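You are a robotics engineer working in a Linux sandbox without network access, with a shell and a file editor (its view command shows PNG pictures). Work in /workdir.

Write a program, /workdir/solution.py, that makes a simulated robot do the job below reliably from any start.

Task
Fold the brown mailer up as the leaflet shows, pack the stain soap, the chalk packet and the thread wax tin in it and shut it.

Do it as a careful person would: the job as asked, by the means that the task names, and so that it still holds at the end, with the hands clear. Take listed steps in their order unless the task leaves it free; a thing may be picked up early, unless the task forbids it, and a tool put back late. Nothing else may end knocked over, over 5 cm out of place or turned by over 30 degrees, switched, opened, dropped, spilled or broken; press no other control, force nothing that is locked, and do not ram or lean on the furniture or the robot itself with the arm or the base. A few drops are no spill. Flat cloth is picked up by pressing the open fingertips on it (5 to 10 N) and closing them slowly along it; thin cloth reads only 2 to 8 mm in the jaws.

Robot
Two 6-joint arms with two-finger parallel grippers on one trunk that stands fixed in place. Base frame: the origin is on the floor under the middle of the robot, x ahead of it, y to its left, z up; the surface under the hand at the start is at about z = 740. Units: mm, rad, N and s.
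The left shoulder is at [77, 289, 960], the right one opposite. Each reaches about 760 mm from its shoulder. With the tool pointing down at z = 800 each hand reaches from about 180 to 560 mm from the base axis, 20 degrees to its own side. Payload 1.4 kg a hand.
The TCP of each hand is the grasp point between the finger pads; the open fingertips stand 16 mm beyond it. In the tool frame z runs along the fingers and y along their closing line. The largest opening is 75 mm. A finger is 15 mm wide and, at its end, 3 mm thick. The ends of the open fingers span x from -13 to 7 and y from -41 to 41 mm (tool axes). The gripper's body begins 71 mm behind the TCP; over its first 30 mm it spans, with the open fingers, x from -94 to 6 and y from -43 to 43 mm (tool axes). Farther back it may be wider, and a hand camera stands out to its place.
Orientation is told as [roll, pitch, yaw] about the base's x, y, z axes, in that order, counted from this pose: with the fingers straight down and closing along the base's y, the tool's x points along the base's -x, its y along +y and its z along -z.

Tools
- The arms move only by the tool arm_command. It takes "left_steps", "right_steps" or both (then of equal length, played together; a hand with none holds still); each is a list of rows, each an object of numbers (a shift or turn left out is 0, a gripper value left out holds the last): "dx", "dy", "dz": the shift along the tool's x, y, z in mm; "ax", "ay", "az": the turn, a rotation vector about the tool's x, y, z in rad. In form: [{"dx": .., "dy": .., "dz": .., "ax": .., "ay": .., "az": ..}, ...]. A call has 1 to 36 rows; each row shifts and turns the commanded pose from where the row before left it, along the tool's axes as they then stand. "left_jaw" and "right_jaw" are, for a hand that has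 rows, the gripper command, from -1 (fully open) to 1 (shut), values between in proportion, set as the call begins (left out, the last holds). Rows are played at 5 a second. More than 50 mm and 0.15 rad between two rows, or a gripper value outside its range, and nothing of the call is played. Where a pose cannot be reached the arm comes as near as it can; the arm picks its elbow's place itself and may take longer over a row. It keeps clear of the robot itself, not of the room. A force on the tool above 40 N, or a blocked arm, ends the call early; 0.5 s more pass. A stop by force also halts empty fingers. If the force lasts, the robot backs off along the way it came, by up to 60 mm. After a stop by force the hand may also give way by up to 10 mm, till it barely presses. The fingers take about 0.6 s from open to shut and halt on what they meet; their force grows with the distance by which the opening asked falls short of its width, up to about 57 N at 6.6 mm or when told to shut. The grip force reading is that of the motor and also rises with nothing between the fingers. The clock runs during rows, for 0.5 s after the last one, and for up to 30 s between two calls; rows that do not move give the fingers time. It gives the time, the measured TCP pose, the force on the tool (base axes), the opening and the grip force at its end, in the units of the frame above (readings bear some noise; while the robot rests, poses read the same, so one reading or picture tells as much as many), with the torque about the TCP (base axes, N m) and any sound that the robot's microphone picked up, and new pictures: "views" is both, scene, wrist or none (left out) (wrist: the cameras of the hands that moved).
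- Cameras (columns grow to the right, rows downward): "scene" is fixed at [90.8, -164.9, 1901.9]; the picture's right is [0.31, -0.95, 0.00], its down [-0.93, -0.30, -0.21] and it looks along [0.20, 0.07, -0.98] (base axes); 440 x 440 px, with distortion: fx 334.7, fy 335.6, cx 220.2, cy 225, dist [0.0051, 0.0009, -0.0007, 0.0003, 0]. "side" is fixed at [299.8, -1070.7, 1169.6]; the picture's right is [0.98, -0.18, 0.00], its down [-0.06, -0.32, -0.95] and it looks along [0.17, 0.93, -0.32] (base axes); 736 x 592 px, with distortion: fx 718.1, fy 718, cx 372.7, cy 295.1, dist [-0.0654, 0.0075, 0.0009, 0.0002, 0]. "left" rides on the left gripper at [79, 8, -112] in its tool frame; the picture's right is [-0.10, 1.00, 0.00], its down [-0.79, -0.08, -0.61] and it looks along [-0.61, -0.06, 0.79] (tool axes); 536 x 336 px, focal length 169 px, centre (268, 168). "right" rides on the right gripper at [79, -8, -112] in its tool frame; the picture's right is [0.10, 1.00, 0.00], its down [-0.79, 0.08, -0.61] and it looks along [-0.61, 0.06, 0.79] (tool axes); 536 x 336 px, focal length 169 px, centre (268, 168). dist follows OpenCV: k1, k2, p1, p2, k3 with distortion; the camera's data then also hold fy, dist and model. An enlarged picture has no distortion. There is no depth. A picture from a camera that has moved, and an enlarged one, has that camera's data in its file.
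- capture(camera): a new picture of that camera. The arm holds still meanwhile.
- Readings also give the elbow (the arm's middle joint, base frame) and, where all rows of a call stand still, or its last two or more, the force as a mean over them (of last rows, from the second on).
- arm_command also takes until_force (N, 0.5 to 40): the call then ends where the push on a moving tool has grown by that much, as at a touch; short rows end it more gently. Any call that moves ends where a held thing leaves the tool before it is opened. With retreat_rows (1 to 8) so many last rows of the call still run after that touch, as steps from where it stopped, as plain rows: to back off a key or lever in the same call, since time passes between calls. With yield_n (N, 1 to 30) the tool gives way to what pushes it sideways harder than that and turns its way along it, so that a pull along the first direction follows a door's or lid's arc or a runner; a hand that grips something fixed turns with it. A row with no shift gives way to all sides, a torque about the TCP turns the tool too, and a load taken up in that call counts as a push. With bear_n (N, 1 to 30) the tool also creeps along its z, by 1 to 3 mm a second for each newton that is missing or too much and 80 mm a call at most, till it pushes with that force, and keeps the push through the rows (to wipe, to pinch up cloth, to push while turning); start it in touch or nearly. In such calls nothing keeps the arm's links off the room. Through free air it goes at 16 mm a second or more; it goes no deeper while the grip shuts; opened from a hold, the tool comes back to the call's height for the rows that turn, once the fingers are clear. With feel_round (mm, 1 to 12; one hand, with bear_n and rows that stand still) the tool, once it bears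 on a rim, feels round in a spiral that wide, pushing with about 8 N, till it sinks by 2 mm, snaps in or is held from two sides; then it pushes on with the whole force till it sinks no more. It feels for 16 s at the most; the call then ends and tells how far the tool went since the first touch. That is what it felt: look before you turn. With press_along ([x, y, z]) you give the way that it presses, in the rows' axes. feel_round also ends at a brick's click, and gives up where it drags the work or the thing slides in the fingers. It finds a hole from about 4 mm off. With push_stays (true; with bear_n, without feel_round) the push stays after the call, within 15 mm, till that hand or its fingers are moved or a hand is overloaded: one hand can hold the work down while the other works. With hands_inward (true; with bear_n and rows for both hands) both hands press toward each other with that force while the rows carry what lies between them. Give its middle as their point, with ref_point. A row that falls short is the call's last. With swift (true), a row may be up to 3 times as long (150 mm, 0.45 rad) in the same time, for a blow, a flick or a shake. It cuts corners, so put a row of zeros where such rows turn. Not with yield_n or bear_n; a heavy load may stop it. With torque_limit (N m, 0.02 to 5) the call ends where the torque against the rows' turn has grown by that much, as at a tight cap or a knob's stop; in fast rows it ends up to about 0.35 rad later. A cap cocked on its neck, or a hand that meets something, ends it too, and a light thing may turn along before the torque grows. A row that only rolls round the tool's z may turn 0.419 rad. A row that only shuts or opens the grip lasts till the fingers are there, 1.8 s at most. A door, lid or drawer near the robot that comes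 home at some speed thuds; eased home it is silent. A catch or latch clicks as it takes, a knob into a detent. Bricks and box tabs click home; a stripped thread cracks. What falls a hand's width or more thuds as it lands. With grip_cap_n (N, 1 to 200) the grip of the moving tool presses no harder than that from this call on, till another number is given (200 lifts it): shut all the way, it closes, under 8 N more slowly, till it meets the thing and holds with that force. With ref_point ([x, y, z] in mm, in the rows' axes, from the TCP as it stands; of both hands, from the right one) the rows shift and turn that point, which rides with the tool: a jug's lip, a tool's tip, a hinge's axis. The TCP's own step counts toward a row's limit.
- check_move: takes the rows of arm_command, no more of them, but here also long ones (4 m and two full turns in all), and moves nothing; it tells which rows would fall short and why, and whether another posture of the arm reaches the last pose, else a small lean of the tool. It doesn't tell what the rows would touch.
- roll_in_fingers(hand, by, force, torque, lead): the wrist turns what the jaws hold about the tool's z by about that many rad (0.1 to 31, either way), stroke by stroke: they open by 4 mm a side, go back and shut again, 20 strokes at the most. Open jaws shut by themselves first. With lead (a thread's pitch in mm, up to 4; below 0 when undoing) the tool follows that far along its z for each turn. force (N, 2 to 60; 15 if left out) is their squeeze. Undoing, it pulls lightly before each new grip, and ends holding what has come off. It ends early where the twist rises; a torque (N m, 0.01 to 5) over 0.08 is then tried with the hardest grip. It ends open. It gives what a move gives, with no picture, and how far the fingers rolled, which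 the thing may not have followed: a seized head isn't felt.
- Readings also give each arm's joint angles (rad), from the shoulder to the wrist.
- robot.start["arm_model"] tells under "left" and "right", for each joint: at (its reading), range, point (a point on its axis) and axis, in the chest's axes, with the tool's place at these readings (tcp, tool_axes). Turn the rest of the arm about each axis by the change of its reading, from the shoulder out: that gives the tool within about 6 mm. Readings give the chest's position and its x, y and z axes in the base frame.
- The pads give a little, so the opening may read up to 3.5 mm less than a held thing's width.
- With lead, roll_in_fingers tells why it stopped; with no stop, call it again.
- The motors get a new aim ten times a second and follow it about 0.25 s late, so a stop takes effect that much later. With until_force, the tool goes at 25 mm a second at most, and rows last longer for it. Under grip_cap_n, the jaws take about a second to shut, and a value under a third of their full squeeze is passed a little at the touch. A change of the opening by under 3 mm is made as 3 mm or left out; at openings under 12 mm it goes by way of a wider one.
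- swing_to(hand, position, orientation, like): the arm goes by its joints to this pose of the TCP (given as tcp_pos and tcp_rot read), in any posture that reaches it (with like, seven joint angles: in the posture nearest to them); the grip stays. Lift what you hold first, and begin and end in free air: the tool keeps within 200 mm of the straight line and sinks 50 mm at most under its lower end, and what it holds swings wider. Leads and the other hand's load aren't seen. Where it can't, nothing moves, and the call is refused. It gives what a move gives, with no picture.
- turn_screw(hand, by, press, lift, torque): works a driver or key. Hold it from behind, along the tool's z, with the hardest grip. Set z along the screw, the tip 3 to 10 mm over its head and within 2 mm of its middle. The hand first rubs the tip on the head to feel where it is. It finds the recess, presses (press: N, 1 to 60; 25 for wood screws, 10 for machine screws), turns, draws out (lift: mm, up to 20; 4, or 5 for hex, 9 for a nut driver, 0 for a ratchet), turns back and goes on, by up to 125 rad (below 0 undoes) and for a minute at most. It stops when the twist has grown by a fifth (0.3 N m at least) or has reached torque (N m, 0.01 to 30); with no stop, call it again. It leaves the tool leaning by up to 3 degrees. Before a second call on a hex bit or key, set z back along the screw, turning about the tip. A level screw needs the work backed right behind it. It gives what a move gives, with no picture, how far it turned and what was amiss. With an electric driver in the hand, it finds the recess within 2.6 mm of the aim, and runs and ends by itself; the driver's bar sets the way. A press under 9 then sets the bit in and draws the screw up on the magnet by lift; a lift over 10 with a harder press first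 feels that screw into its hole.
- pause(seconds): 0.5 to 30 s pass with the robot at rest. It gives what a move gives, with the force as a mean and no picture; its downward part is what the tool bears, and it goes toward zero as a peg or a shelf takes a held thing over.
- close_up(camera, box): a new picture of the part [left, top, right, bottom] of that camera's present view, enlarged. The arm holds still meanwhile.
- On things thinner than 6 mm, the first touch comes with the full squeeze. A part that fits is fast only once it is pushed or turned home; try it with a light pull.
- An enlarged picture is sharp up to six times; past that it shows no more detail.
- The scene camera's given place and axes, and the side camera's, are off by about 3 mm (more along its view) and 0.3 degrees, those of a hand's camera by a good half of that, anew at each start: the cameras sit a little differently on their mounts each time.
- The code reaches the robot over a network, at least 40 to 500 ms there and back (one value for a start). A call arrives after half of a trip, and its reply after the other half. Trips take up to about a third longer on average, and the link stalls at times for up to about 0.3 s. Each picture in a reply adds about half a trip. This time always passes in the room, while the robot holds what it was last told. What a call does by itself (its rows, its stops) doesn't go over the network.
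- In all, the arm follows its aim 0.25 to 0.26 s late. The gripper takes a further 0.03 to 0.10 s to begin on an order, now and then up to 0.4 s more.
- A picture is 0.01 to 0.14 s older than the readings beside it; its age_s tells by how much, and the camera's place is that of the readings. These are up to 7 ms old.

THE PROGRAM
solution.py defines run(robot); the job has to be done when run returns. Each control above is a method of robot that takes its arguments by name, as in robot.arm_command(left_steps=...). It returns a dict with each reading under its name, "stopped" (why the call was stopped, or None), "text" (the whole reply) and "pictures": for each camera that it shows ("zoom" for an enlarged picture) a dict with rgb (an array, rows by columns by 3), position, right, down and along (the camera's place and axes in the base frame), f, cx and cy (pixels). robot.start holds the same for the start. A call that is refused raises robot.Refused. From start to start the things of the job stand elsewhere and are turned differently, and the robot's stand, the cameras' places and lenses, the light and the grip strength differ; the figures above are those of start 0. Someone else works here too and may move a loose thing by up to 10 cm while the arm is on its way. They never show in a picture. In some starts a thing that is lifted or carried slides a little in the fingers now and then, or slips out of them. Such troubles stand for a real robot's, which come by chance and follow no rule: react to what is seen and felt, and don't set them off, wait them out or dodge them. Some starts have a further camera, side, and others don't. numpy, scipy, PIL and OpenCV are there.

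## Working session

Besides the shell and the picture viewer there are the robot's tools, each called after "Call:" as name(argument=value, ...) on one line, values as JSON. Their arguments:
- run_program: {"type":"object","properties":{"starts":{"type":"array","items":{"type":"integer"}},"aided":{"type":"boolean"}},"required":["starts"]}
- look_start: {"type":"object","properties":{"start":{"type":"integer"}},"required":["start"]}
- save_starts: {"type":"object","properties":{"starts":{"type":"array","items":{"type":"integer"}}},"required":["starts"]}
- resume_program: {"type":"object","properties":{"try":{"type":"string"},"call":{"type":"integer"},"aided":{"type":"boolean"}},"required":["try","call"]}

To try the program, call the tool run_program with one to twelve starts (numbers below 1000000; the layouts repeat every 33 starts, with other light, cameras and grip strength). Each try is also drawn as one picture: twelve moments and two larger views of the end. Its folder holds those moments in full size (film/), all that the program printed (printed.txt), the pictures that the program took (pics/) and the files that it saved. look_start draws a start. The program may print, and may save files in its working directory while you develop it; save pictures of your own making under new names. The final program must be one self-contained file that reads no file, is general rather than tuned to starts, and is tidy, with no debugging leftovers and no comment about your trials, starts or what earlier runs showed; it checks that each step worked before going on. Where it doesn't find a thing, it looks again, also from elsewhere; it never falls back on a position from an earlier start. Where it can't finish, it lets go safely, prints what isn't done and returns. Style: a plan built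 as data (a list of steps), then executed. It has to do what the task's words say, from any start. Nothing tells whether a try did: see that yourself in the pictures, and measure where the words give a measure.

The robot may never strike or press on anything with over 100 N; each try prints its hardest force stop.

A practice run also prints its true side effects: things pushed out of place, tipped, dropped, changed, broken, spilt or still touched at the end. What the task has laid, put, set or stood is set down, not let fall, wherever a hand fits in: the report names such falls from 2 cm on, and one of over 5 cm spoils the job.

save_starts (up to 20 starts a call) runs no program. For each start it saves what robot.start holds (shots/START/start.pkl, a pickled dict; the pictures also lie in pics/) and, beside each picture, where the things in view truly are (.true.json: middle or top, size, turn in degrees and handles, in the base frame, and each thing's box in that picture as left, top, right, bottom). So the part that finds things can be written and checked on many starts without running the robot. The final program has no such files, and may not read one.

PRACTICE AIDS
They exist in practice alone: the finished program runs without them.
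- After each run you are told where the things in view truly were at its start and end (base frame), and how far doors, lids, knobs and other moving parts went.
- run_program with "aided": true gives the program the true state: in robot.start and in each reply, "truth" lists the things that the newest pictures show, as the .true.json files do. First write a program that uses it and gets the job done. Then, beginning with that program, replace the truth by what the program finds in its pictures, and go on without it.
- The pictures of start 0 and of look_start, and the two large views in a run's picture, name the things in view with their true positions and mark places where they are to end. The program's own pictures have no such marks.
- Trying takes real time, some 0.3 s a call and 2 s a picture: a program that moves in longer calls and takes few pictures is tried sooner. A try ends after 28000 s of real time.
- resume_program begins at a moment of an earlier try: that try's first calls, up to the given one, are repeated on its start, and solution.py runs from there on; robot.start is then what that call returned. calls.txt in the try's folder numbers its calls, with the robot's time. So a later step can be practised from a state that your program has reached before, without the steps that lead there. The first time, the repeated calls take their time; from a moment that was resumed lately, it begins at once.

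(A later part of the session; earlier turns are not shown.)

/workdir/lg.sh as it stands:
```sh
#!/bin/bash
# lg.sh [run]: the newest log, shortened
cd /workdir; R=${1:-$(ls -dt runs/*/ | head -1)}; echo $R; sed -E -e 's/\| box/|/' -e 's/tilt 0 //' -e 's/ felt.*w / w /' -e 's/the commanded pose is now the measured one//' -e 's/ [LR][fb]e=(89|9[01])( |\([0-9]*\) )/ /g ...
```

Call:
run_program(starts=[1,6,10,12,3,7], aided=true)

```text
start 1: the program ran to its end; ended at 1324 s after 743 calls; force stops 0; side effects: none; picture: runs/104_start1/film.png
truly, at the start (base frame, mm): brown mailer middle [360.0, -90.0, 741.0], turned 161.0 degrees; stain soap middle [240.0, 327.0, 749.0], turned -109.0 degrees; brown mailer inside top [359.0, -94.0, 743.0], turned 161.0 degrees; chalk packet middle [497.0, 311.0, 748.0], turned 46.0 degrees; thread wax tin middle [214.0, -458.0, 748.0], turned 87.0 degrees; brown mailer back wall middle [329.0, -181.0, 741.0], turned to -0.0 degrees (shut 90.0, open 0.0); brown mailer lid middle [299.0, -270.0, 741.0], turned to -0.0 degrees (shut 90.0, open 0.0); brown mailer left back ear middle [450.0, -221.0, 741.0], turned to 0.0 degrees (shut 90.0, open 0.0); brown mailer left lid wing middle [410.0, -309.0, 741.0], turned to 0.0 degrees (shut 90.0, open 0.0); brown mailer right back ear middle [209.0, -138.0, 741.0], turned to 0.0 degrees (shut 90.0, open 0.0); brown mailer left outer wall middle [491.0, -134.0, 741.0], turned to 0.0 degrees (shut 90.0, open 0.0); brown mailer right front ear middle [270.0, 41.0, 741.0], turned to -0.0 degrees (shut 90.0, open 0.0); brown mailer right lid wing middle [187.0, -233.0, 741.0], turned to 0.0 degrees (shut 90.0, open 0.0); brown mailer right outer wall middle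 [230.0, -45.0, 741.0], turned to 0.0 degrees (shut 90.0, open 0.0); brown mailer left wall top middle [527.0, -147.0, 741.0], turned to 0.0 degrees (shut 90.0, open 0.0); brown mailer front wall middle [391.0, 1.0, 741.0], turned to 0.0 degrees (shut 90.0, open 0.0)
truly, at the end (base frame, mm): brown mailer middle [372.0, -6.0, 741.0], turned -94.0 degrees; stain soap middle [376.0, 51.0, 752.0], turned 174.0 degrees; brown mailer inside top [376.0, -6.0, 743.0], turned -94.0 degrees; chalk packet middle [351.0, -5.0, 751.0], turned -5.0 degrees; thread wax tin middle [395.0, -58.0, 751.0], turned -134.0 degrees; brown mailer right wall top middle [365.0, -106.0, 811.0], turned to 83.8 degrees (shut 90.0, open 0.0); brown mailer left wall top middle [378.0, 94.0, 810.0], turned to 90.6 degrees (shut 90.0, open 0.0); brown mailer right front ear middle [331.0, -103.0, 775.0], turned to 89.5 degrees (shut 90.0, open 0.0); brown mailer left front ear middle [344.0, 97.0, 775.0], turned to 89.5 degrees (shut 90.0, open 0.0); brown mailer right outer wall middle [365.0, -109.0, 776.0], turned to 89.6 degrees (shut 90.0, open 0.0); brown mailer right lid wing middle [367.0, -97.0, 782.0], turned to 90.6 degrees (shut 90.0, open 0.0); brown mailer right inner wall middle [365.0, -102.0, 777.0], turned to 95.6 degrees (shut 90.0, open 0.0); brown mailer left outer wall middle [379.0, 98.0, 776.0], turned to 89.6 degrees (shut 90.0, open 0.0); brown mailer left lid wing middle [379.0, 86.0, 782.0], turned to 89.9 degrees (shut 90.0, open 0.0); brown mailer left inner wall middle [378.0, 90.0, 776.0], turned to 88.8 degrees (shut 90.0, open 0.0); brown mailer right back ear middle [398.0, -108.0, 774.0], turned to 89.6 degrees (shut 90.0, open 0.0)
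truly, parts that move: brown mailer back wall turns from 90 (shut) to 0 (open) degrees: -0 at the start, -0.1 to 145 on the way, 90.7 at the end; brown mailer lid turns from 90 (shut) to 0 (open) degrees: -0 at the start, -10.2 to 91.5 on the way, 91.5 at the end; brown mailer left back ear turns from 90 (shut) to 0 (open) degrees: 0 at the start, -8 to 161.3 on the way, 89.6 at the end; brown mailer left lid wing turns from 90 (shut) to 0 (open) degrees: 0 at the start, -0.2 to 168.2 on the way, 89.9 at the end; brown mailer right back ear turns from 90 (shut) to 0 (open) degrees: 0 at the start, -20.4 to 150.1 on the way, 89.6 at the end; brown mailer left outer wall turns from 90 (shut) to 0 (open) degrees: 0 at the start, -0.1 to 90.4 on the way, 89.6 at the end; brown mailer right front ear turns from 90 (shut) to 0 (open) degrees: -0 at the start, -13 to 151.9 on the way, 89.5 at the end; brown mailer right lid wing turns from 90 (shut) to 0 (open) degrees: 0 at the start, 0 to 169.1 on the way, 90.6 at the end
Trouble at 'fold the left ears in': the left front ear stands at 58 degrees.
Trouble at 'roll the left side wall in': the left side wall does not fold shut.
Trouble at 'pack the thread wax tin': the right hand has come to the end of its reach.
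The right hand does not draw back freely: the right hand has come to the end of its reach.

start 6: the program ran to its end; ended at 1136 s after 588 calls; force stops 0; side effects: none; picture: runs/104_start6/film.png
truly, at the start (base frame, mm): brown mailer middle [452.0, -28.0, 741.0], turned -61.0 degrees; stain soap middle [403.0, 330.0, 749.0], turned 48.0 degrees; brown mailer inside top [455.0, -26.0, 743.0], turned -61.0 degrees; chalk packet middle [502.0, 390.0, 748.0], turned 120.0 degrees; thread wax tin middle [458.0, -347.0, 748.0], turned -39.0 degrees; brown mailer left inner wall middle [348.0, 158.0, 741.0], turned to 0.0 degrees (shut 90.0, open 0.0); brown mailer front wall middle [368.0, -75.0, 741.0], turned to 0.0 degrees (shut 90.0, open 0.0); brown mailer left wall top middle [366.0, 125.0, 741.0], turned to 0.0 degrees (shut 90.0, open 0.0); brown mailer left outer wall middle [384.0, 92.0, 741.0], turned to 0.0 degrees (shut 90.0, open 0.0); brown mailer left back ear middle [472.0, 129.0, 741.0], turned to 0.0 degrees (shut 90.0, open 0.0); brown mailer left front ear middle [307.0, 37.0, 741.0], turned to -0.0 degrees (shut 90.0, open 0.0); brown mailer right front ear middle [432.0, -186.0, 741.0], turned to -0.0 degrees (shut 90.0, open 0.0); brown mailer left lid wing middle [561.0, 168.0, 741.0], turned to 0.0 degrees (shut 90.0, open 0.0); brown mailer right outer wall middle [519.0, -149.0, 741.0], turned to 0.0 degrees (shut 90.0, open 0.0); brown mailer right wall top middle [538.0, -182.0, 741.0], turned to 0.0 degrees (shut 90.0, open 0.0); brown mailer back wall middle [536.0, 19.0, 741.0], turned to -0.0 degrees (shut 90.0, open 0.0)
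truly, at the end (base frame, mm): brown mailer middle [399.0, 4.0, 741.0], turned -90.0 degrees; stain soap middle [405.0, 62.0, 752.0], turned -3.0 degrees; brown mailer inside top [403.0, 4.0, 743.0], turned -90.0 degrees; chalk packet middle [381.0, 3.0, 751.0], turned 90.0 degrees; thread wax tin middle [432.0, -51.0, 751.0], turned -32.0 degrees; brown mailer left wall top middle [398.0, 104.0, 810.0], turned to 90.8 degrees (shut 90.0, open 0.0); brown mailer right wall top middle [400.0, -96.0, 811.0], turned to 89.0 degrees (shut 90.0, open 0.0); brown mailer left front ear middle [364.0, 104.0, 775.0], turned to 89.5 degrees (shut 90.0, open 0.0); brown mailer right front ear middle [365.0, -96.0, 775.0], turned to 89.5 degrees (shut 90.0, open 0.0); brown mailer left outer wall middle [398.0, 108.0, 776.0], turned to 89.6 degrees (shut 90.0, open 0.0); brown mailer left lid wing middle [399.0, 95.0, 782.0], turned to 93.5 degrees (shut 90.0, open 0.0); brown mailer left inner wall middle [398.0, 101.0, 776.0], turned to 88.6 degrees (shut 90.0, open 0.0); brown mailer right outer wall middle [400.0, -99.0, 776.0], turned to 89.6 degrees (shut 90.0, open 0.0); brown mailer right lid wing middle [401.0, -88.0, 782.0], turned to 90.6 degrees (shut 90.0, open 0.0); brown mailer right inner wall middle [400.0, -92.0, 777.0], turned to 90.4 degrees (shut 90.0, open 0.0); brown mailer left back ear middle [431.0, 105.0, 774.0], turned to 89.6 degrees (shut 90.0, open 0.0)
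truly, parts that move: brown mailer left inner wall turns from 90 (shut) to 0 (open) degrees: 0 at the start, -0.4 to 109.9 on the way, 88.6 at the end; brown mailer front wall turns from 90 (shut) to 0 (open) degrees: 0 at the start, -2.5 to 141.3 on the way, 89.3 at the end; brown mailer left wall top turns from 90 (shut) to 0 (open) degrees: 0 at the start, 0 to 98.4 on the way, 90.8 at the end; brown mailer left outer wall turns from 90 (shut) to 0 (open) degrees: 0 at the start, -0.1 to 90.4 on the way, 89.6 at the end; brown mailer left back ear turns from 90 (shut) to 0 (open) degrees: 0 at the start, -8.6 to 154.2 on the way, 89.6 at the end; brown mailer left front ear turns from 90 (shut) to 0 (open) degrees: -0 at the start, -13.2 to 153.7 on the way, 89.5 at the end; brown mailer right front ear turns from 90 (shut) to 0 (open) degrees: -0 at the start, -13.2 to 153.3 on the way, 89.5 at the end; brown mailer left lid wing turns from 90 (shut) to 0 (open) degrees: 0 at the start, 0 to 172 on the way, 93.5 at the end

start 10: the program ran to its end; ended at 1134 s after 645 calls; force stops 0; side effects: none; picture: runs/104_start10/film.png
truly, at the start (base frame, mm): brown mailer middle [356.0, -152.0, 741.0], turned -81.0 degrees; stain soap middle [274.0, 190.0, 749.0], turned -127.0 degrees; brown mailer inside top [360.0, -152.0, 743.0], turned -81.0 degrees; chalk packet middle [461.0, 257.0, 748.0], turned -2.0 degrees; thread wax tin middle [445.0, -458.0, 748.0], turned -133.0 degrees; brown mailer left inner wall middle [322.0, 58.0, 741.0], turned to 0.0 degrees (shut 90.0, open 0.0); brown mailer left wall top middle [328.0, 21.0, 741.0], turned to 0.0 degrees (shut 90.0, open 0.0); brown mailer left outer wall middle [334.0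, -16.0, 741.0], turned to 0.0 degrees (shut 90.0, open 0.0); brown mailer left front ear middle [242.0, -41.0, 741.0], turned to -0.0 degrees (shut 90.0, open 0.0); brown mailer front wall middle [261.0, -167.0, 741.0], turned to 0.0 degrees (shut 90.0, open 0.0); brown mailer left back ear middle [429.0, -11.0, 741.0], turned to 0.0 degrees (shut 90.0, open 0.0); brown mailer right front ear middle [282.0, -293.0, 741.0], turned to -0.0 degrees (shut 90.0, open 0.0); brown mailer right outer wall middle [378.0, -289.0, 741.0], turned to 0.0 degrees (shut 90.0, open 0.0); brown mailer back wall middle [451.0, -137.0, 741.0], turned to -0.0 degrees (shut 90.0, open 0.0); brown mailer right wall top middle [384.0, -326.0, 741.0], turned to 0.0 degrees (shut 90.0, open 0.0); brown mailer right back ear middle [469.0, -263.0, 741.0], turned to 0.0 degrees (shut 90.0, open 0.0)
truly, at the end (base frame, mm): brown mailer middle [384.0, 4.0, 741.0], turned -88.0 degrees; stain soap middle [386.0, 61.0, 752.0], turned 180.0 degrees; brown mailer inside top [388.0, 4.0, 743.0], turned -88.0 degrees; chalk packet middle [363.0, 3.0, 751.0], turned 2.0 degrees; thread wax tin middle [412.0, -50.0, 751.0], turned -110.0 degrees; brown mailer left wall top middle [381.0, 104.0, 810.0], turned to 90.4 degrees (shut 90.0, open 0.0); brown mailer right wall top middle [387.0, -96.0, 811.0], turned to 80.8 degrees (shut 90.0, open 0.0); brown mailer right front ear middle [353.0, -97.0, 775.0], turned to 89.6 degrees (shut 90.0, open 0.0); brown mailer left front ear middle [347.0, 103.0, 775.0], turned to 89.5 degrees (shut 90.0, open 0.0); brown mailer left outer wall middle [381.0, 107.0, 776.0], turned to 89.6 degrees (shut 90.0, open 0.0); brown mailer left lid wing middle [382.0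, 95.0, 782.0], turned to 90.8 degrees (shut 90.0, open 0.0); brown mailer right outer wall middle [387.0, -100.0, 776.0], turned to 89.7 degrees (shut 90.0, open 0.0); brown mailer right lid wing middle [388.0, -88.0, 782.0], turned to 90.6 degrees (shut 90.0, open 0.0); brown mailer left inner wall middle [381.0, 100.0, 776.0], turned to 89.0 degrees (shut 90.0, open 0.0); brown mailer right inner wall middle [387.0, -92.0, 778.0], turned to 98.5 degrees (shut 90.0, open 0.0); brown mailer left back ear middle [414.0, 105.0, 774.0], turned to 89.6 degrees (shut 90.0, open 0.0)
truly, parts that move: brown mailer left inner wall turns from 90 (shut) to 0 (open) degrees: 0 at the start, -0.3 to 109.7 on the way, 89 at the end; brown mailer left wall top turns from 90 (shut) to 0 (open) degrees: 0 at the start, 0 to 98.3 on the way, 90.4 at the end; brown mailer left outer wall turns from 90 (shut) to 0 (open) degrees: 0 at the start, -0.1 to 90.3 on the way, 89.6 at the end; brown mailer left front ear turns from 90 (shut) to 0 (open) degrees: -0 at the start, -16.9 to 156 on the way, 89.5 at the end; brown mailer front wall turns from 90 (shut) to 0 (open) degrees: 0 at the start, -2.5 to 142.6 on the way, 89.3 at the end; brown mailer left back ear turns from 90 (shut) to 0 (open) degrees: 0 at the start, -6.6 to 152.6 on the way, 89.6 at the end; brown mailer right front ear turns from 90 (shut) to 0 (open) degrees: -0 at the start, -16.9 to 152 on the way, 89.6 at the end; brown mailer right outer wall turns from 90 (shut) to 0 (open) degrees: 0 at the start, -0.1 to 90.3 on the way, 89.7 at the end
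Trouble at 'clear the table round the blank': the left hand has come to the end of its reach.
The left hand does not draw back freely: the left hand has come to the end of its reach.
Trouble at 'fold the right ears in': the right front ear stands at 60 degrees.

start 12: the program ran to its end; ended at 2226 s after 1034 calls; force stops 0; side effects: none; picture: runs/104_start12/film.png
truly, at the start (base frame, mm): brown mailer middle [311.0, -117.0, 741.0], turned -88.0 degrees; stain soap middle [429.0, 141.0, 749.0], turned 67.0 degrees; brown mailer inside top [315.0, -116.0, 743.0], turned -88.0 degrees; chalk packet middle [594.0, 304.0, 748.0], turned -32.0 degrees; thread wax tin middle [523.0, -338.0, 748.0], turned -7.0 degrees; brown mailer left inner wall middle [302.0, 96.0, 741.0], turned to 0.0 degrees (shut 90.0, open 0.0); brown mailer left wall top middle [304.0, 59.0, 741.0], turned to 0.0 degrees (shut 90.0, open 0.0); brown mailer left outer wall middle [306.0, 21.0, 741.0], turned to 0.0 degrees (shut 90.0, open 0.0); brown mailer left back ear middle [401.0, 15.0, 741.0], turned to 0.0 degrees (shut 90.0, open 0.0); brown mailer left front ear middle [211.0, 7.0, 741.0], turned to -0.0 degrees (shut 90.0, open 0.0); brown mailer left lid wing middle [497.0, 9.0, 741.0], turned to 0.0 degrees (shut 90.0, open 0.0); brown mailer front wall middle [216.0, -121.0, 741.0], turned to 0.0 degrees (shut 90.0, open 0.0); brown mailer right outer wall middle [317.0, -255.0, 741.0], turned to 0.0 degrees (shut 90.0, open 0.0); brown mailer right front ear middle [222.0, -248.0, 741.0], turned to -0.0 degrees (shut 90.0, open 0.0); brown mailer back wall middle [407.0, -113.0, 741.0], turned to -0.0 degrees (shut 90.0, open 0.0); brown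 mailer right wall top middle [319.0, -292.0, 741.0], turned to 0.0 degrees (shut 90.0, open 0.0)
truly, at the end (base frame, mm): brown mailer middle [404.0, 23.0, 741.0], turned -83.0 degrees; stain soap middle [390.0, 391.0, 749.0], turned -164.0 degrees; brown mailer inside top [408.0, 23.0, 743.0], turned -83.0 degrees; chalk packet middle [510.0, 407.0, 748.0], turned 13.0 degrees; thread wax tin middle [523.0, -338.0, 748.0], turned -7.0 degrees; brown mailer left front ear middle [356.0, 123.0, 776.0], turned to 79.2 degrees (shut 90.0, open 0.0); brown mailer left lid wing middle [443.0, 147.0, 871.0], turned to 0.0 degrees (shut 90.0, open 0.0); brown mailer front wall middle [342.0, 15.0, 776.0], turned to 87.7 degrees (shut 90.0, open 0.0); brown mailer left back ear middle [424.0, 131.0, 774.0], turned to 81.1 degrees (shut 90.0, open 0.0); brown mailer right lid wing middle [473.0, -87.0, 871.0], turned to -1.2 degrees (shut 90.0, open 0.0); brown mailer lid middle [458.0, 30.0, 870.0], turned to 5.3 degrees (shut 90.0, open 0.0); brown mailer left outer wall middle [387.0, 160.0, 742.0], turned to 0.1 degrees (shut 90.0, open 0.0); brown mailer right wall top middle [417.0, -77.0, 811.0], turned to 89.1 degrees (shut 90.0, open 0.0); brown mailer tuck flap middle [448.0, 28.0, 960.0], turned to 0.0 degrees (shut 90.0, open 0.0); brown mailer left wall top middle [382.0, 197.0, 742.0], turned to -0.0 degrees (shut 90.0, open 0.0); brown mailer back wall middle [465.0, 31.0, 776.0], turned to 90.9 degrees (shut 90.0, open 0.0)
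truly, parts that move: brown mailer left inner wall turns from 90 (shut) to 0 (open) degrees: 0 at the start, -0.2 to 0 on the way, -0.1 at the end; brown mailer left wall top turns from 90 (shut) to 0 (open) degrees: 0 at the start, 0 to 1 on the way, -0 at the end; brown mailer left outer wall turns from 90 (shut) to 0 (open) degrees: 0 at the start, -0.2 to 2.1 on the way, 0.1 at the end; brown mailer left back ear turns from 90 (shut) to 0 (open) degrees: 0 at the start, -6.9 to 157.3 on the way, 81.1 at the end; brown mailer left front ear turns from 90 (shut) to 0 (open) degrees: -0 at the start, -17.3 to 154.7 on the way, 79.2 at the end; brown mailer left lid wing turns from 90 (shut) to 0 (open) degrees: 0 at the start, -0.1 to 0.2 on the way, 0 at the end; brown mailer front wall turns from 90 (shut) to 0 (open) degrees: 0 at the start, -1.3 to 142.7 on the way, 87.7 at the end; brown mailer right outer wall turns from 90 (shut) to 0 (open) degrees: 0 at the start, -0.1 to 90.4 on the way, 89.6 at the end
Trouble at 'fold the right ears in': the right front ear stands at 28 degrees.
Trouble at 'fold the left ears in': the left front ear stands at 71 degrees.
Trouble at 'roll the right side wall in': the right top stands at 118 degrees and the right inner stands at 64 degrees.
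Trouble at 'roll the right side wall in': the right side wall's tabs have not clicked home.
Trouble at 'roll the right side wall in': the right side wall's tabs have not clicked home.
Trouble at 'roll the right side wall in': the right side wall's tabs have not clicked home.
Trouble at 'roll the right side wall in': the right side wall's tabs have not clicked home.
Trouble at 'roll the right side wall in': the right side wall's tabs have not clicked home.

start 3: the program ran to its end; ended at 1263 s after 669 calls; force stops 1, the hardest at 40 N; side effects: none; picture: runs/104_start3/film.png
truly, at the start (base frame, mm): brown mailer middle [394.0, -89.0, 741.0], turned -73.0 degrees; stain soap middle [460.0, 206.0, 749.0], turned 148.0 degrees; brown mailer inside top [398.0, -87.0, 743.0], turned -73.0 degrees; chalk packet middle [447.0, 302.0, 748.0], turned -146.0 degrees; thread wax tin middle [330.0, -350.0, 748.0], turned 95.0 degrees; brown mailer left wall top middle [343.0, 80.0, 741.0], turned to 0.0 degrees (shut 90.0, open 0.0); brown mailer left inner wall middle [333.0, 116.0, 741.0], turned to 0.0 degrees (shut 90.0, open 0.0); brown mailer left outer wall middle [354.0, 44.0, 741.0], turned to 0.0 degrees (shut 90.0, open 0.0); brown mailer left front ear middle [267.0, 7.0, 741.0], turned to -0.0 degrees (shut 90.0, open 0.0); brown mailer left back ear middle [448.0, 61.0, 741.0], turned to 0.0 degrees (shut 90.0, open 0.0); brown mailer front wall middle [302.0, -116.0, 741.0], turned to 0.0 degrees (shut 90.0, open 0.0); brown mailer right front ear middle [340.0, -238.0, 741.0], turned to -0.0 degrees (shut 90.0, open 0.0); brown mailer left lid wing middle [543.0, 79.0, 741.0], turned to 0.0 degrees (shut 90.0, open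 0.0); brown mailer back wall middle [486.0, -61.0, 741.0], turned to -0.0 degrees (shut 90.0, open 0.0); brown mailer right outer wall middle [433.0, -221.0, 741.0], turned to 0.0 degrees (shut 90.0, open 0.0); brown mailer right wall top middle [444.0, -257.0, 741.0], turned to 0.0 degrees (shut 90.0, open 0.0)
truly, at the end (base frame, mm): brown mailer middle [399.0, -3.0, 741.0], turned -96.0 degrees; stain soap middle [517.0, 379.0, 749.0], turned -171.0 degrees; brown mailer inside top [403.0, -3.0, 743.0], turned -96.0 degrees; chalk packet middle [394.0, 396.0, 748.0], turned -164.0 degrees; thread wax tin middle [330.0, -350.0, 748.0], turned 95.0 degrees; brown mailer left front ear middle [372.0, 113.0, 776.0], turned to 61.9 degrees (shut 90.0, open 0.0); brown mailer right wall top middle [388.0, -103.0, 810.0], turned to 90.6 degrees (shut 90.0, open 0.0); brown mailer left back ear middle [443.0, 97.0, 774.0], turned to 82.2 degrees (shut 90.0, open 0.0); brown mailer left lid wing middle [465.0, 109.0, 871.0], turned to -0.7 degrees (shut 90.0, open 0.0); brown mailer right front ear middle [353.0, -99.0, 776.0], turned to 89.5 degrees (shut 90.0, open 0.0); brown mailer left outer wall middle [413.0, 134.0, 748.0], turned to 10.2 degrees (shut 90.0, open 0.0); brown mailer right inner wall middle [389.0, -99.0, 776.0], turned to 88.8 degrees (shut 90.0, open 0.0); brown mailer right outer wall middle [388.0, -106.0, 776.0], turned to 89.6 degrees (shut 90.0, open 0.0); brown mailer front wall middle [336.0, 4.0, 776.0], turned to 87.4 degrees (shut 90.0, open 0.0); brown mailer right lid wing middle [441.0, -126.0, 871.0], turned to 0.3 degrees (shut 90.0, open 0.0); brown mailer left wall top middle [417.0, 171.0, 755.0], turned to 17.1 degrees (shut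 90.0, open 0.0)
truly, parts that move: brown mailer left wall top turns from 90 (shut) to 0 (open) degrees: 0 at the start, -0.1 to 48.9 on the way, 17.1 at the end; brown mailer left inner wall turns from 90 (shut) to 0 (open) degrees: 0 at the start, -0.9 to 14.6 on the way, -0.8 at the end; brown mailer left outer wall turns from 90 (shut) to 0 (open) degrees: 0 at the start, -0.1 to 26 on the way, 10.2 at the end; brown mailer left front ear turns from 90 (shut) to 0 (open) degrees: -0 at the start, -19.7 to 152.6 on the way, 61.9 at the end; brown mailer left back ear turns from 90 (shut) to 0 (open) degrees: 0 at the start, -7.1 to 159.5 on the way, 82.2 at the end; brown mailer front wall turns from 90 (shut) to 0 (open) degrees: 0 at the start, -0.2 to 143.6 on the way, 87.4 at the end; brown mailer right front ear turns from 90 (shut) to 0 (open) degrees: -0 at the start, -19.7 to 151.3 on the way, 89.5 at the end; brown mailer left lid wing turns from 90 (shut) to 0 (open) degrees: 0 at the start, -0.7 to 0.3 on the way, -0.7 at the end
Trouble at 'roll the right side wall in': an arm was stopped in row 5 (right hand): the force on the tool passed its limit at 40 N (the readings are from after the stop).
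Trouble at 'roll the right side wall in': the right side wall does not fold shut.
Trouble at 'roll the left side wall in': the left side wall does not fold shut.
Trouble at 'roll the left side wall in': the left side wall does not fold shut.
Trouble at 'roll the left side wall in': the left side wall does not fold shut.
Trouble at 'roll the left side wall in': the left side wall does not fold shut.
Trouble at 'roll the left side wall in': the left side wall does not fold shut.
Trouble at 'roll the left side wall in': the left side wall does not fold shut.

start 7: the program ran to its end; ended at 571 s after 285 calls; force stops 2, the hardest at 40 N; side effects: none; picture: runs/104_start7/film.png
truly, at the start (base frame, mm): brown mailer middle [486.0, 77.0, 741.0], turned -136.0 degrees; stain soap middle [474.0, 332.0, 749.0], turned 1.0 degrees; brown mailer inside top [489.0, 74.0, 743.0], turned -136.0 degrees; chalk packet middle [742.0, 310.0, 748.0], turned 130.0 degrees; thread wax tin middle [441.0, -304.0, 748.0], turned -101.0 degrees; brown mailer right inner wall middle [332.0, -71.0, 741.0], turned to 0.0 degrees (shut 90.0, open 0.0); brown mailer right wall top middle [359.0, -45.0, 741.0], turned to 0.0 degrees (shut 90.0, open 0.0); brown mailer right front ear middle [329.0, 57.0, 741.0], turned to -0.0 degrees (shut 90.0, open 0.0); brown mailer right outer wall middle [387.0, -19.0, 741.0], turned to 0.0 degrees (shut 90.0, open 0.0); brown mailer front wall middle [420.0, 146.0, 741.0], turned to 0.0 degrees (shut 90.0, open 0.0); brown mailer right back ear middle [460.0, -80.0, 741.0], turned to 0.0 degrees (shut 90.0, open 0.0); brown mailer left front ear middle [513.0, 233.0, 741.0], turned to -0.0 degrees (shut 90.0,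 open 0.0); brown mailer right lid wing middle [533.0, -143.0, 741.0], turned to 0.0 degrees (shut 90.0, open 0.0); brown mailer back wall middle [553.0, 7.0, 741.0], turned to -0.0 degrees (shut 90.0, open 0.0); brown mailer left outer wall middle [586.0, 172.0, 741.0], turned to 0.0 degrees (shut 90.0, open 0.0); brown mailer left wall top middle [614.0, 198.0, 741.0], turned to 0.0 degrees (shut 90.0, open 0.0)
truly, at the end (base frame, mm): brown mailer middle [447.0, 75.0, 741.0], turned -10.0 degrees; stain soap middle [405.0, 407.0, 749.0], turned 17.0 degrees; brown mailer inside top [447.0, 79.0, 743.0], turned -10.0 degrees; chalk packet middle [525.0, 408.0, 748.0], turned -175.0 degrees; thread wax tin middle [409.0, -387.0, 748.0], turned -114.0 degrees; brown mailer left lid wing middle [355.0, 237.0, 841.0], turned to 0.3 degrees (shut 90.0, open 0.0); brown mailer tuck flap middle [481.0, 275.0, 910.0], turned to 0.3 degrees (shut 90.0, open 0.0); brown mailer lid middle [471.0, 217.0, 840.0], turned to -0.4 degrees (shut 90.0, open 0.0); brown mailer left back ear middle [335.0, 178.0, 767.0], turned to 0.2 degrees (shut 90.0, open 0.0); brown mailer left inner wall middle [237.0, 110.0, 741.0], turned to -0.0 degrees (shut 90.0, open 0.0); brown mailer left wall top middle [273.0, 104.0, 742.0], turned to -0.1 degrees (shut 90.0, open 0.0); brown mailer left outer wall middle [311.0, 98.0, 742.0], turned to 0.0 degrees (shut 90.0, open 0.0); brown mailer back wall middle [461.0, 157.0, 768.0], turned to 50.1 degrees (shut 90.0, open 0.0); brown mailer left front ear middle [310.0, 29.0, 774.0], turned to -8.2 degrees (shut 90.0, open 0.0); brown mailer right lid wing middle [587.0, 198.0, 841.0], turned to 0.5 degrees (shut 90.0, open 0.0); brown mailer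 front wall middle [436.0, 12.0, 776.0], turned to 85.6 degrees (shut 90.0, open 0.0)
truly, parts that move: brown mailer right inner wall turns from 90 (shut) to 0 (open) degrees: 0 at the start, 0 to 0 on the way, -0 at the end; brown mailer right wall top turns from 90 (shut) to 0 (open) degrees: 0 at the start, 0 to 0.8 on the way, 0.3 at the end; brown mailer right front ear turns from 90 (shut) to 0 (open) degrees: -0 at the start, -20.4 to 0.2 on the way, -8.2 at the end; brown mailer right outer wall turns from 90 (shut) to 0 (open) degrees: 0 at the start, 0 to 2.5 on the way, 0 at the end; brown mailer front wall turns from 90 (shut) to 0 (open) degrees: 0 at the start, 0 to 143.9 on the way, 85.6 at the end; brown mailer right back ear turns from 90 (shut) to 0 (open) degrees: 0 at the start, 0 to 0.6 on the way, 0 at the end; brown mailer left front ear turns from 90 (shut) to 0 (open) degrees: -0 at the start, -20.4 to 0.2 on the way, -8.2 at the end; brown mailer right lid wing turns from 90 (shut) to 0 (open) degrees: 0 at the start, 0 to 0.5 on the way, 0.5 at the end
Trouble at 'crease the back wall': an arm was stopped in row 27 (left hand): the force on the tool passed its limit at 40 N (the readings are from after the stop).
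Trouble at 'fold the front wall up': the right hand cannot reach [485.  38. 794.].
The right hand does not draw back freely: the right hand cannot reach [487.  10. 853.].
Trouble at 'fold the front wall up': the right hand cannot reach [485.  63. 779.].
The right hand does not draw back freely: an arm was stopped in row 6 (left hand): the force on the tool passed its limit at 40 N (the readings are from after the stop).
Trouble at 'fold the front wall up': the right hand cannot reach [483.  44. 800.].
Trouble at 'fold the back wall up': the right hand cannot reach [651. -27. 842.].
Trouble at 'fold the back wall up': the right hand cannot reach [651. -27. 842.].
Trouble at 'fold the back wall up': the right hand cannot reach [651. -27. 842.].
Trouble at 'fold the back wall up': the right hand cannot reach [651. -27. 842.].
Trouble at 'fold the back wall up': the right hand cannot reach [651. -27. 842.].
Trouble at 'fold the back wall up': the right hand cannot reach [651. -27. 842.].
```

```bash
cd /workdir; for s in 7 3; do NOITEM=1 N=300 W=210 ./lg.sh runs/104_start$s | sed -n '/calibrate_r_5/,$p' | grep -v "^    \[" | head -48; done
```

```text
[138] calibrate_r_5:  | 419 -12 -29 err -1.1 -8.7 -0.1
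   note 148 ['stopped in row 27 (left hand): the force on the tool passed its limit at 40 N (the readings are from after the stop); ']
[148] TROUBLE in crease_back : <run_path>.Failed: an arm was stopped in row 27 (left hand): the force on the tool passed its limit at 40 N (the readings are from after the stop) @ ['crease_back:1412', 'move:831
     l tip [-20.6  90.6   4.9] miss [0. 0. 0.] read [ 0.3 -2.4 -3.5] w 0.0
     r tip [ 44.1  80.1 184.9] miss [0. 0. 0.] read [-2.5 -3.1  0.2] w 56.0
[150] trouble: floor=89(0) front=4(0) back=89(0) | 449 40 -29 tilt 89 err -31.1 -60.7 -0.1
[159] crease_back: floor=37 front=1 back=37 | 455 82 -10 tilt 37 err -0.9 -9.0 -0.2
[171] crease_back: floor=55 front=1 back=55 Lfe=0 Rfe=0 Lbe=0 | 458 94 -10 tilt 55 err -0.5 -9.5 -0.1
[186] crease_front: floor=0 front=57 back=51 Lfe=0 Lbe=0 | 446 63 -9 err -0.9 -9.1 0.0
[198] TROUBLE in fold_front : <run_path>.Failed: the right hand cannot reach [485.  38. 794.] @ ['fold_front:1452', 'follow:837', 'move:828', 'reach:677']
     l tip [-13.3  19.9   5.3] miss [-1.3  3.9  2.3] read [  1.7  -4.7 -23.9] w 0.0
     r tip [ 28.5 -40.4  40.4] miss [-13.5 -23.5 -18.3] read [ 3.1  7.2 -3.1] w 40.3
[200] trouble: floor=0 front=93(56) back=51 Lfe=0 Rfe=0 Lbe=0 Rbe=0 | 447 62 -9 err -1.9 -8.1 0.0
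[207] fold_front: floor=0 front=57 back=52 Lfe=0 Lbe=0 | 445 77 -10 err -1.6 -8.6 -0.0
[221] TROUBLE in fold_front : <run_path>.Failed: the right hand cannot reach [485.  63. 779.] @ ['fold_front:1452', 'follow:837', 'move:828', 'reach:677']
     l tip [-13.9  19.4   5.5] miss [-1.9  3.4  2.5] read [  2.4  -4.8 -25.2] w 0.0
     r tip [ 17.9 -44.1  11.2] miss [-24.  -40.4 -35.1] read [ 7.3 11.  -2.7] w 40.6
[223] trouble: floor=0 front=72(58) back=52 Lfe=0 Rfe=0 Lbe=0 Rbe=0 | 445 76 -10 err -1.6 -7.6 -0.0
   note 226 ['stopped in row 6 (left hand): the force on the tool passed its limit at 40 N (the readings are from after the stop); ']
[231] fold_front: floor=0 front=52(48) back=50 Lfe=0 Lbe=0 | 446 75 -10 err -1.7 -8.0 0.2
[248] TROUBLE in fold_front : <run_path>.Failed: the right hand cannot reach [483.  44. 800.] @ ['fold_front:1454', 'move:828', 'reach:677']
     l tip [-16.   20.3   6.1] miss [-4.   4.3  3.1] read [  2.9  -4.5 -24.9] w 0.0
     r tip [39.9 -6.9 36.3] miss [-1.9 -9.4 -5.2] read [  4.    8.7 -10. ] w 40.0
[250] trouble: floor=0 front=144(48) back=50 Lfe=-20(-2) Rfe=-20(0) Lbe=0 Rbe=0 | 447 75 -10 err -2.7 -8.0 0.2
[258] fold_front: floor=0 front=86 back=50 Lfe=-8 Lbe=0 | 447 75 -10 err -1.6 -9.1 0.4
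[258] TROUBLE in fold_back : <run_path>.Failed: the right hand cannot reach [651. -27. 842.] @ ['fold_back:1468', 'hold:1036', 'travel:810', 'reach:677']
     l tip [-191.9  152.1  303.4] miss [ 1.8 -2.   3.4] read [-1.6  0.7 -2.3] w 75.1
     r tip [-110.8 -328.5  294. ] miss [-0.2 10.4 -6. ] read [-2.  -1.6 -3.1] w 75.1
[260] trouble: floor=0 front=86 back=50 Lfe=-8 Lbe=0 | 447 75 -10 err -1.6 -9.1 0.4
[263] fold_back: floor=0 front=86 back=50 Lfe=-8 Lbe=0 | 447 75 -10 err -1.6 -9.1 0.4
[263] TROUBLE in fold_back : <run_path>.Failed: the right hand cannot reach [651. -27. 842.] @ ['fold_back:1468', 'hold:1036', 'travel:810', 'reach:677']
     l tip [-191.9  152.2  303.4] miss [ 1.8 -2.   3.4] read [-1.6  0.7 -2.3] w 75.1
     r tip [-110.9 -328.5  294. ] miss [-0.2 10.4 -6. ] read [-2.  -1.6 -3.1] w 75.1
[265] trouble: floor=0 front=86 back=50 Lfe=-8 Lbe=0 | 447 75 -10 err -1.6 -9.1 0.4
[268] fold_back: floor=0 front=86 back=50 Lfe=-8 Lbe=0 | 447 75 -10 err -1.6 -9.2 0.4
[268] TROUBLE in fold_back : <run_path>.Failed: the right hand cannot reach [651. -27. 842.] @ ['fold_back:1468', 'hold:1036', 'travel:810', 'reach:677']
     l tip [-191.9  152.2  303.4] miss [ 1.8 -2.   3.4] read [-1.6  0.7 -2.3] w 75.1
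     r tip [-110.9 -328.5  294. ] miss [-0.2 10.4 -6. ] read [-2.  -1.6 -3.1] w 75.1
[270] trouble: floor=0 front=86 back=50 Lfe=-8 Lbe=0 | 447 75 -10 err -1.6 -9.2 0.4
[273] fold_back: floor=0 front=86 back=50 Lfe=-8 Lbe=0 lid=-0 | 447 75 -10 err -1.6 -9.2 0.5
[273] TROUBLE in fold_back : <run_path>.Failed: the right hand cannot reach [651. -27. 842.] @ ['fold_back:1468', 'hold:1036', 'travel:810', 'reach:677']
     l tip [-191.9  152.2  303.4] miss [ 1.8 -2.   3.4] read [-1.6  0.7 -2.3] w 75.1
     r tip [-111.  -328.4  294. ] miss [-0.2 10.4 -6. ] read [-2.  -1.6 -3.1] w 75.1
[275] trouble: floor=0 front=86 back=50 Lfe=-8 Lbe=0 lid=-0 | 447 75 -10 err -1.6 -9.2 0.5
[278] fold_back: floor=0 front=86 back=50 Lfe=-8(-2) Lbe=0 lid=-0 | 447 75 -10 err -1.6 -9.2 0.4
[278] TROUBLE in fold_back : <run_path>.Failed: the right hand cannot reach [651. -27. 842.] @ ['fold_back:1468', 'hold:1036', 'travel:810', 'reach:677']
     l tip [-191.9  152.2  303.4] miss [ 1.8 -2.   3.4] read [-1.6  0.7 -2.3] w 75.1
     r tip [-110.9 -328.5  294. ] miss [-0.2 10.4 -6. ] read [-2.  -1.6 -3.1] w 75.1
[103] calibrate_r_5:  | 416 -15 -31 err -3.4 -3.0 0.1
[120] crease_back: floor=56 front=1 back=56 Lbe=1 | 431 7 -31 tilt 56 err -4.5 -3.1 0.6
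[135] crease_front: floor=0 front=57 back=50 Rfe=0 Lbe=1 | 415 -15 -31 err -3.6 -3.3 0.7
[158] fold_front: floor=0 front=86 back=50 Lfe=-8 Rfe=-8 Lbe=1 | 415 -16 -31 err -3.5 -2.8 0.8
[171] fold_back: floor=0 front=84 back=85 Lfe=-8 Rfe=-8 Lbe=-7 lid=6 | 416 -16 -30 err -3.8 -2.4 0.0
[185] fold_ears_r: floor=0 front=82 Lfe=-8 Rfe=-8 | 392 4 -90 err -3.1 -2.8 0.7
[235] fold_ears_r: floor=0 front=78 back=68 Lfe=-8 Rfe=78 Rbe=80 | 390 2 -91 err -4.1 -3.5 0.7
[285] fold_ears_l: floor=0 front=78 back=70 Lfe=78 Rfe=78 Lbe=82 Rbe=80 | 388 5 -90 err -4.3 -3.5 0.6
   note 327 ['stopped in row 5 (right hand): the force on the tool passed its limit at 40 N (the readings are from after the stop); ']
[327] TROUBLE in roll_side_r : <run_path>.Failed: an arm was stopped in row 5 (right hand): the force on the tool passed its limit at 40 N (the readings are from after the stop) @ ['roll_side:1628', 'squeeze:16
     l tip [-62.  -47.8  47.5] miss [0. 0. 0.] read [ 4.7  0.3 -4.6] w 2.5
     r tip [117.4  45.9  72.1] miss [0. 0. 0.] read [-10.3  -0.7  -3.1] w 8.4
[329] trouble: floor=0 front=84 back=82(87) Lfe=78 Rfe=78 Lbe=82 Rbe=80 Router=11(50) Rtop=109(30) Rinner=-1(65) | 410 15 -87 err -26.3 -13.5 -2.4
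[340] roll_side_r: floor=0 front=74 back=82 Lfe=78 Lbe=81 Rtop=57(28) Rinner=1(25) lid=5(10) | 406 95 -88 err -4.0 -3.4 0.6
[354] roll_side_r: front=72 back=82(78) Lfe=78 Rfe=77(82) Rbe=80 Router=22(28) Rtop=57(28) Rinner=1(25) | 398 8 -89 err -3.2 -2.1 0.2
[380] TROUBLE in roll_side_r : <run_path>.Failed: the right side wall does not fold shut @ ['roll_side:1628', 'squeeze:1604']
     l tip [-64.1 -59.8  43.3] miss [-6.1  3.9 -0.6] read [  3.8   1.3 -11.6] w 2.5
     r tip [50.6  6.7 26.2] miss [-47.9  -8.3   3.2] read [ 4.4  0.8 -6.5] w 0.0
[382] trouble: front=86 back=86 Lfe=78 Lbe=77(80) Rtop=98(30) Rinner=54(65) | 407 22 -84 err -12.2 -16.1 -4.8
[390] roll_side_r: front=86 back=84 Lfe=78 Rfe=83 Lbe=77 Router=49(56) Rtop=62(-2) Rinner=29(88) | 407 22 -86 err -3.0 -3.5 0.1
[404] roll_side_r: front=84 back=84(77) Lfe=78(68) Rfe=80(114) Rbe=81(96) Router=48(56) Rtop=62(-2) Rinner=29(88) | 396 6 -89 err -2.7 -8.5 0.1
   note 437 ['heard: click, click']
[446] roll_side_r: front=88 back=88 Lfe=77(68) | 410 -12 -89 err -3.5 -3.1 0.6
[482] TROUBLE in roll_side_l : <run_path>.Failed: the left side wall does not fold shut @ ['roll_side:1628', 'squeeze:1604']
     l tip [-96.   21.1  30.9] miss [2.5 6.1 7.9] read [-0.2  0.  -6.1] w 2.2
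     r tip [ 58.5 -61.7  44. ] miss [0.5 2.  0. ] read [ -1.1  -0.7 -10. ] w 2.5
[484] trouble: front=88 back=90 Lfe=68 Lbe=92(43) Louter=12(50) Ltop=20(30) | 412 -13 -90 err -5.5 -2.1 1.6
[494] roll_side_l: front=88 back=90 Lfe=61(68) Ltop=20(12) Linner=-0 | 411 -13 -90 err -2.5 -2.7 0.6
[508] roll_side_l: front=88 Lfe=61(68) Louter=10(15) Ltop=20(12) Linner=-0 | 393 3 -90 err -3.3 -2.5 -0.1
[529] TROUBLE in roll_side_l : <run_path>.Failed: the left side wall does not fold shut @ ['roll_side:1628', 'squeeze:1604']
     l tip [-94.9  24.5  32.8] miss [3.6 9.5 9.8] read [-0.8  0.2 -2.7] w 2.2
     r tip [ 57.8 -61.7  45.7] miss [-0.2  2.   1.8] read [-1.   1.7 -8.3] w 2.5
[531] trouble: front=87 back=92 Lfe=63(68) Lbe=92(43) Louter=11(50) Ltop=18(30) | 394 1 -92 err -4.3 -0.5 1.9
[541] roll_side_l: front=88 Lfe=63(68) Louter=11(14) Ltop=18(5) Linner=-1(8) | 394 1 -92 err -2.9 -2.5 0.9
[562] TROUBLE in roll_side_l : <run_path>.Failed: the left side wall does not fold shut @ ['roll_side:1628', 'squeeze:1604']
     l tip [-95.4  23.3  32.6] miss [3.1 8.3 9.6] read [-1.1 -0.  -7.2] w 2.0
     r tip [ 57.9 -62.2  45.2] miss [-0.1  1.5  1.3] read [ -2.3   0.7 -11.9] w 2.5
[564] trouble: front=88 back=90 Lfe=64(68) Lbe=93(43) Louter=10(50) Ltop=18(30) | 396 0 -93 tilt 1 err -4.9 -1.5 1.9
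[574] roll_side_l: front=88 back=92 Lfe=60(68) Ltop=18(9) Linner=-1(4) | 396 0 -93 err -3.0 -2.5 0.6
[595] TROUBLE in roll_side_l : <run_path>.Failed: the left side wall does not fold shut @ ['roll_side:1628', 'squeeze:1604']
     l tip [-94.1  24.8  33.4] miss [ 4.4  9.8 10.4] read [-0.5  0.5 -6.8] w 2.2
     r tip [ 57.8 -62.7  44.9] miss [-0.2  1.1  0.9] read [ -3.6   1.5 -10.4] w 2.5
[597] trouble: front=88 back=90 Lfe=61(68) Lbe=93(43) Louter=9(50) Ltop=17(30) | 397 -1 -94 tilt 1 err -4.0 -1.5 1.6
[607] roll_side_l: front=88 back=92 Lfe=61(68) Ltop=17(8) Linner=-1 | 398 -1 -94 err -2.7 -2.8 0.6
[628] TROUBLE in roll_side_l : <run_path>.Failed: the left side wall does not fold shut @ ['roll_side:1628', 'squeeze:1604']
     l tip [-94.3  22.1  31.6] miss [4.2 7.1 8.6] read [-1.3  0.  -7.4] w 2.2
     r tip [ 60.  -63.6  41.7] miss [ 2.   0.1 -2.3] read [-1.4 -2.  -6.7] w 2.2
[630] trouble: front=87 back=90 Lfe=62(68) Lbe=93(43) Louter=10(50) Ltop=17(30) | 399 -3 -95 err -3.7 -0.8 1.6
```

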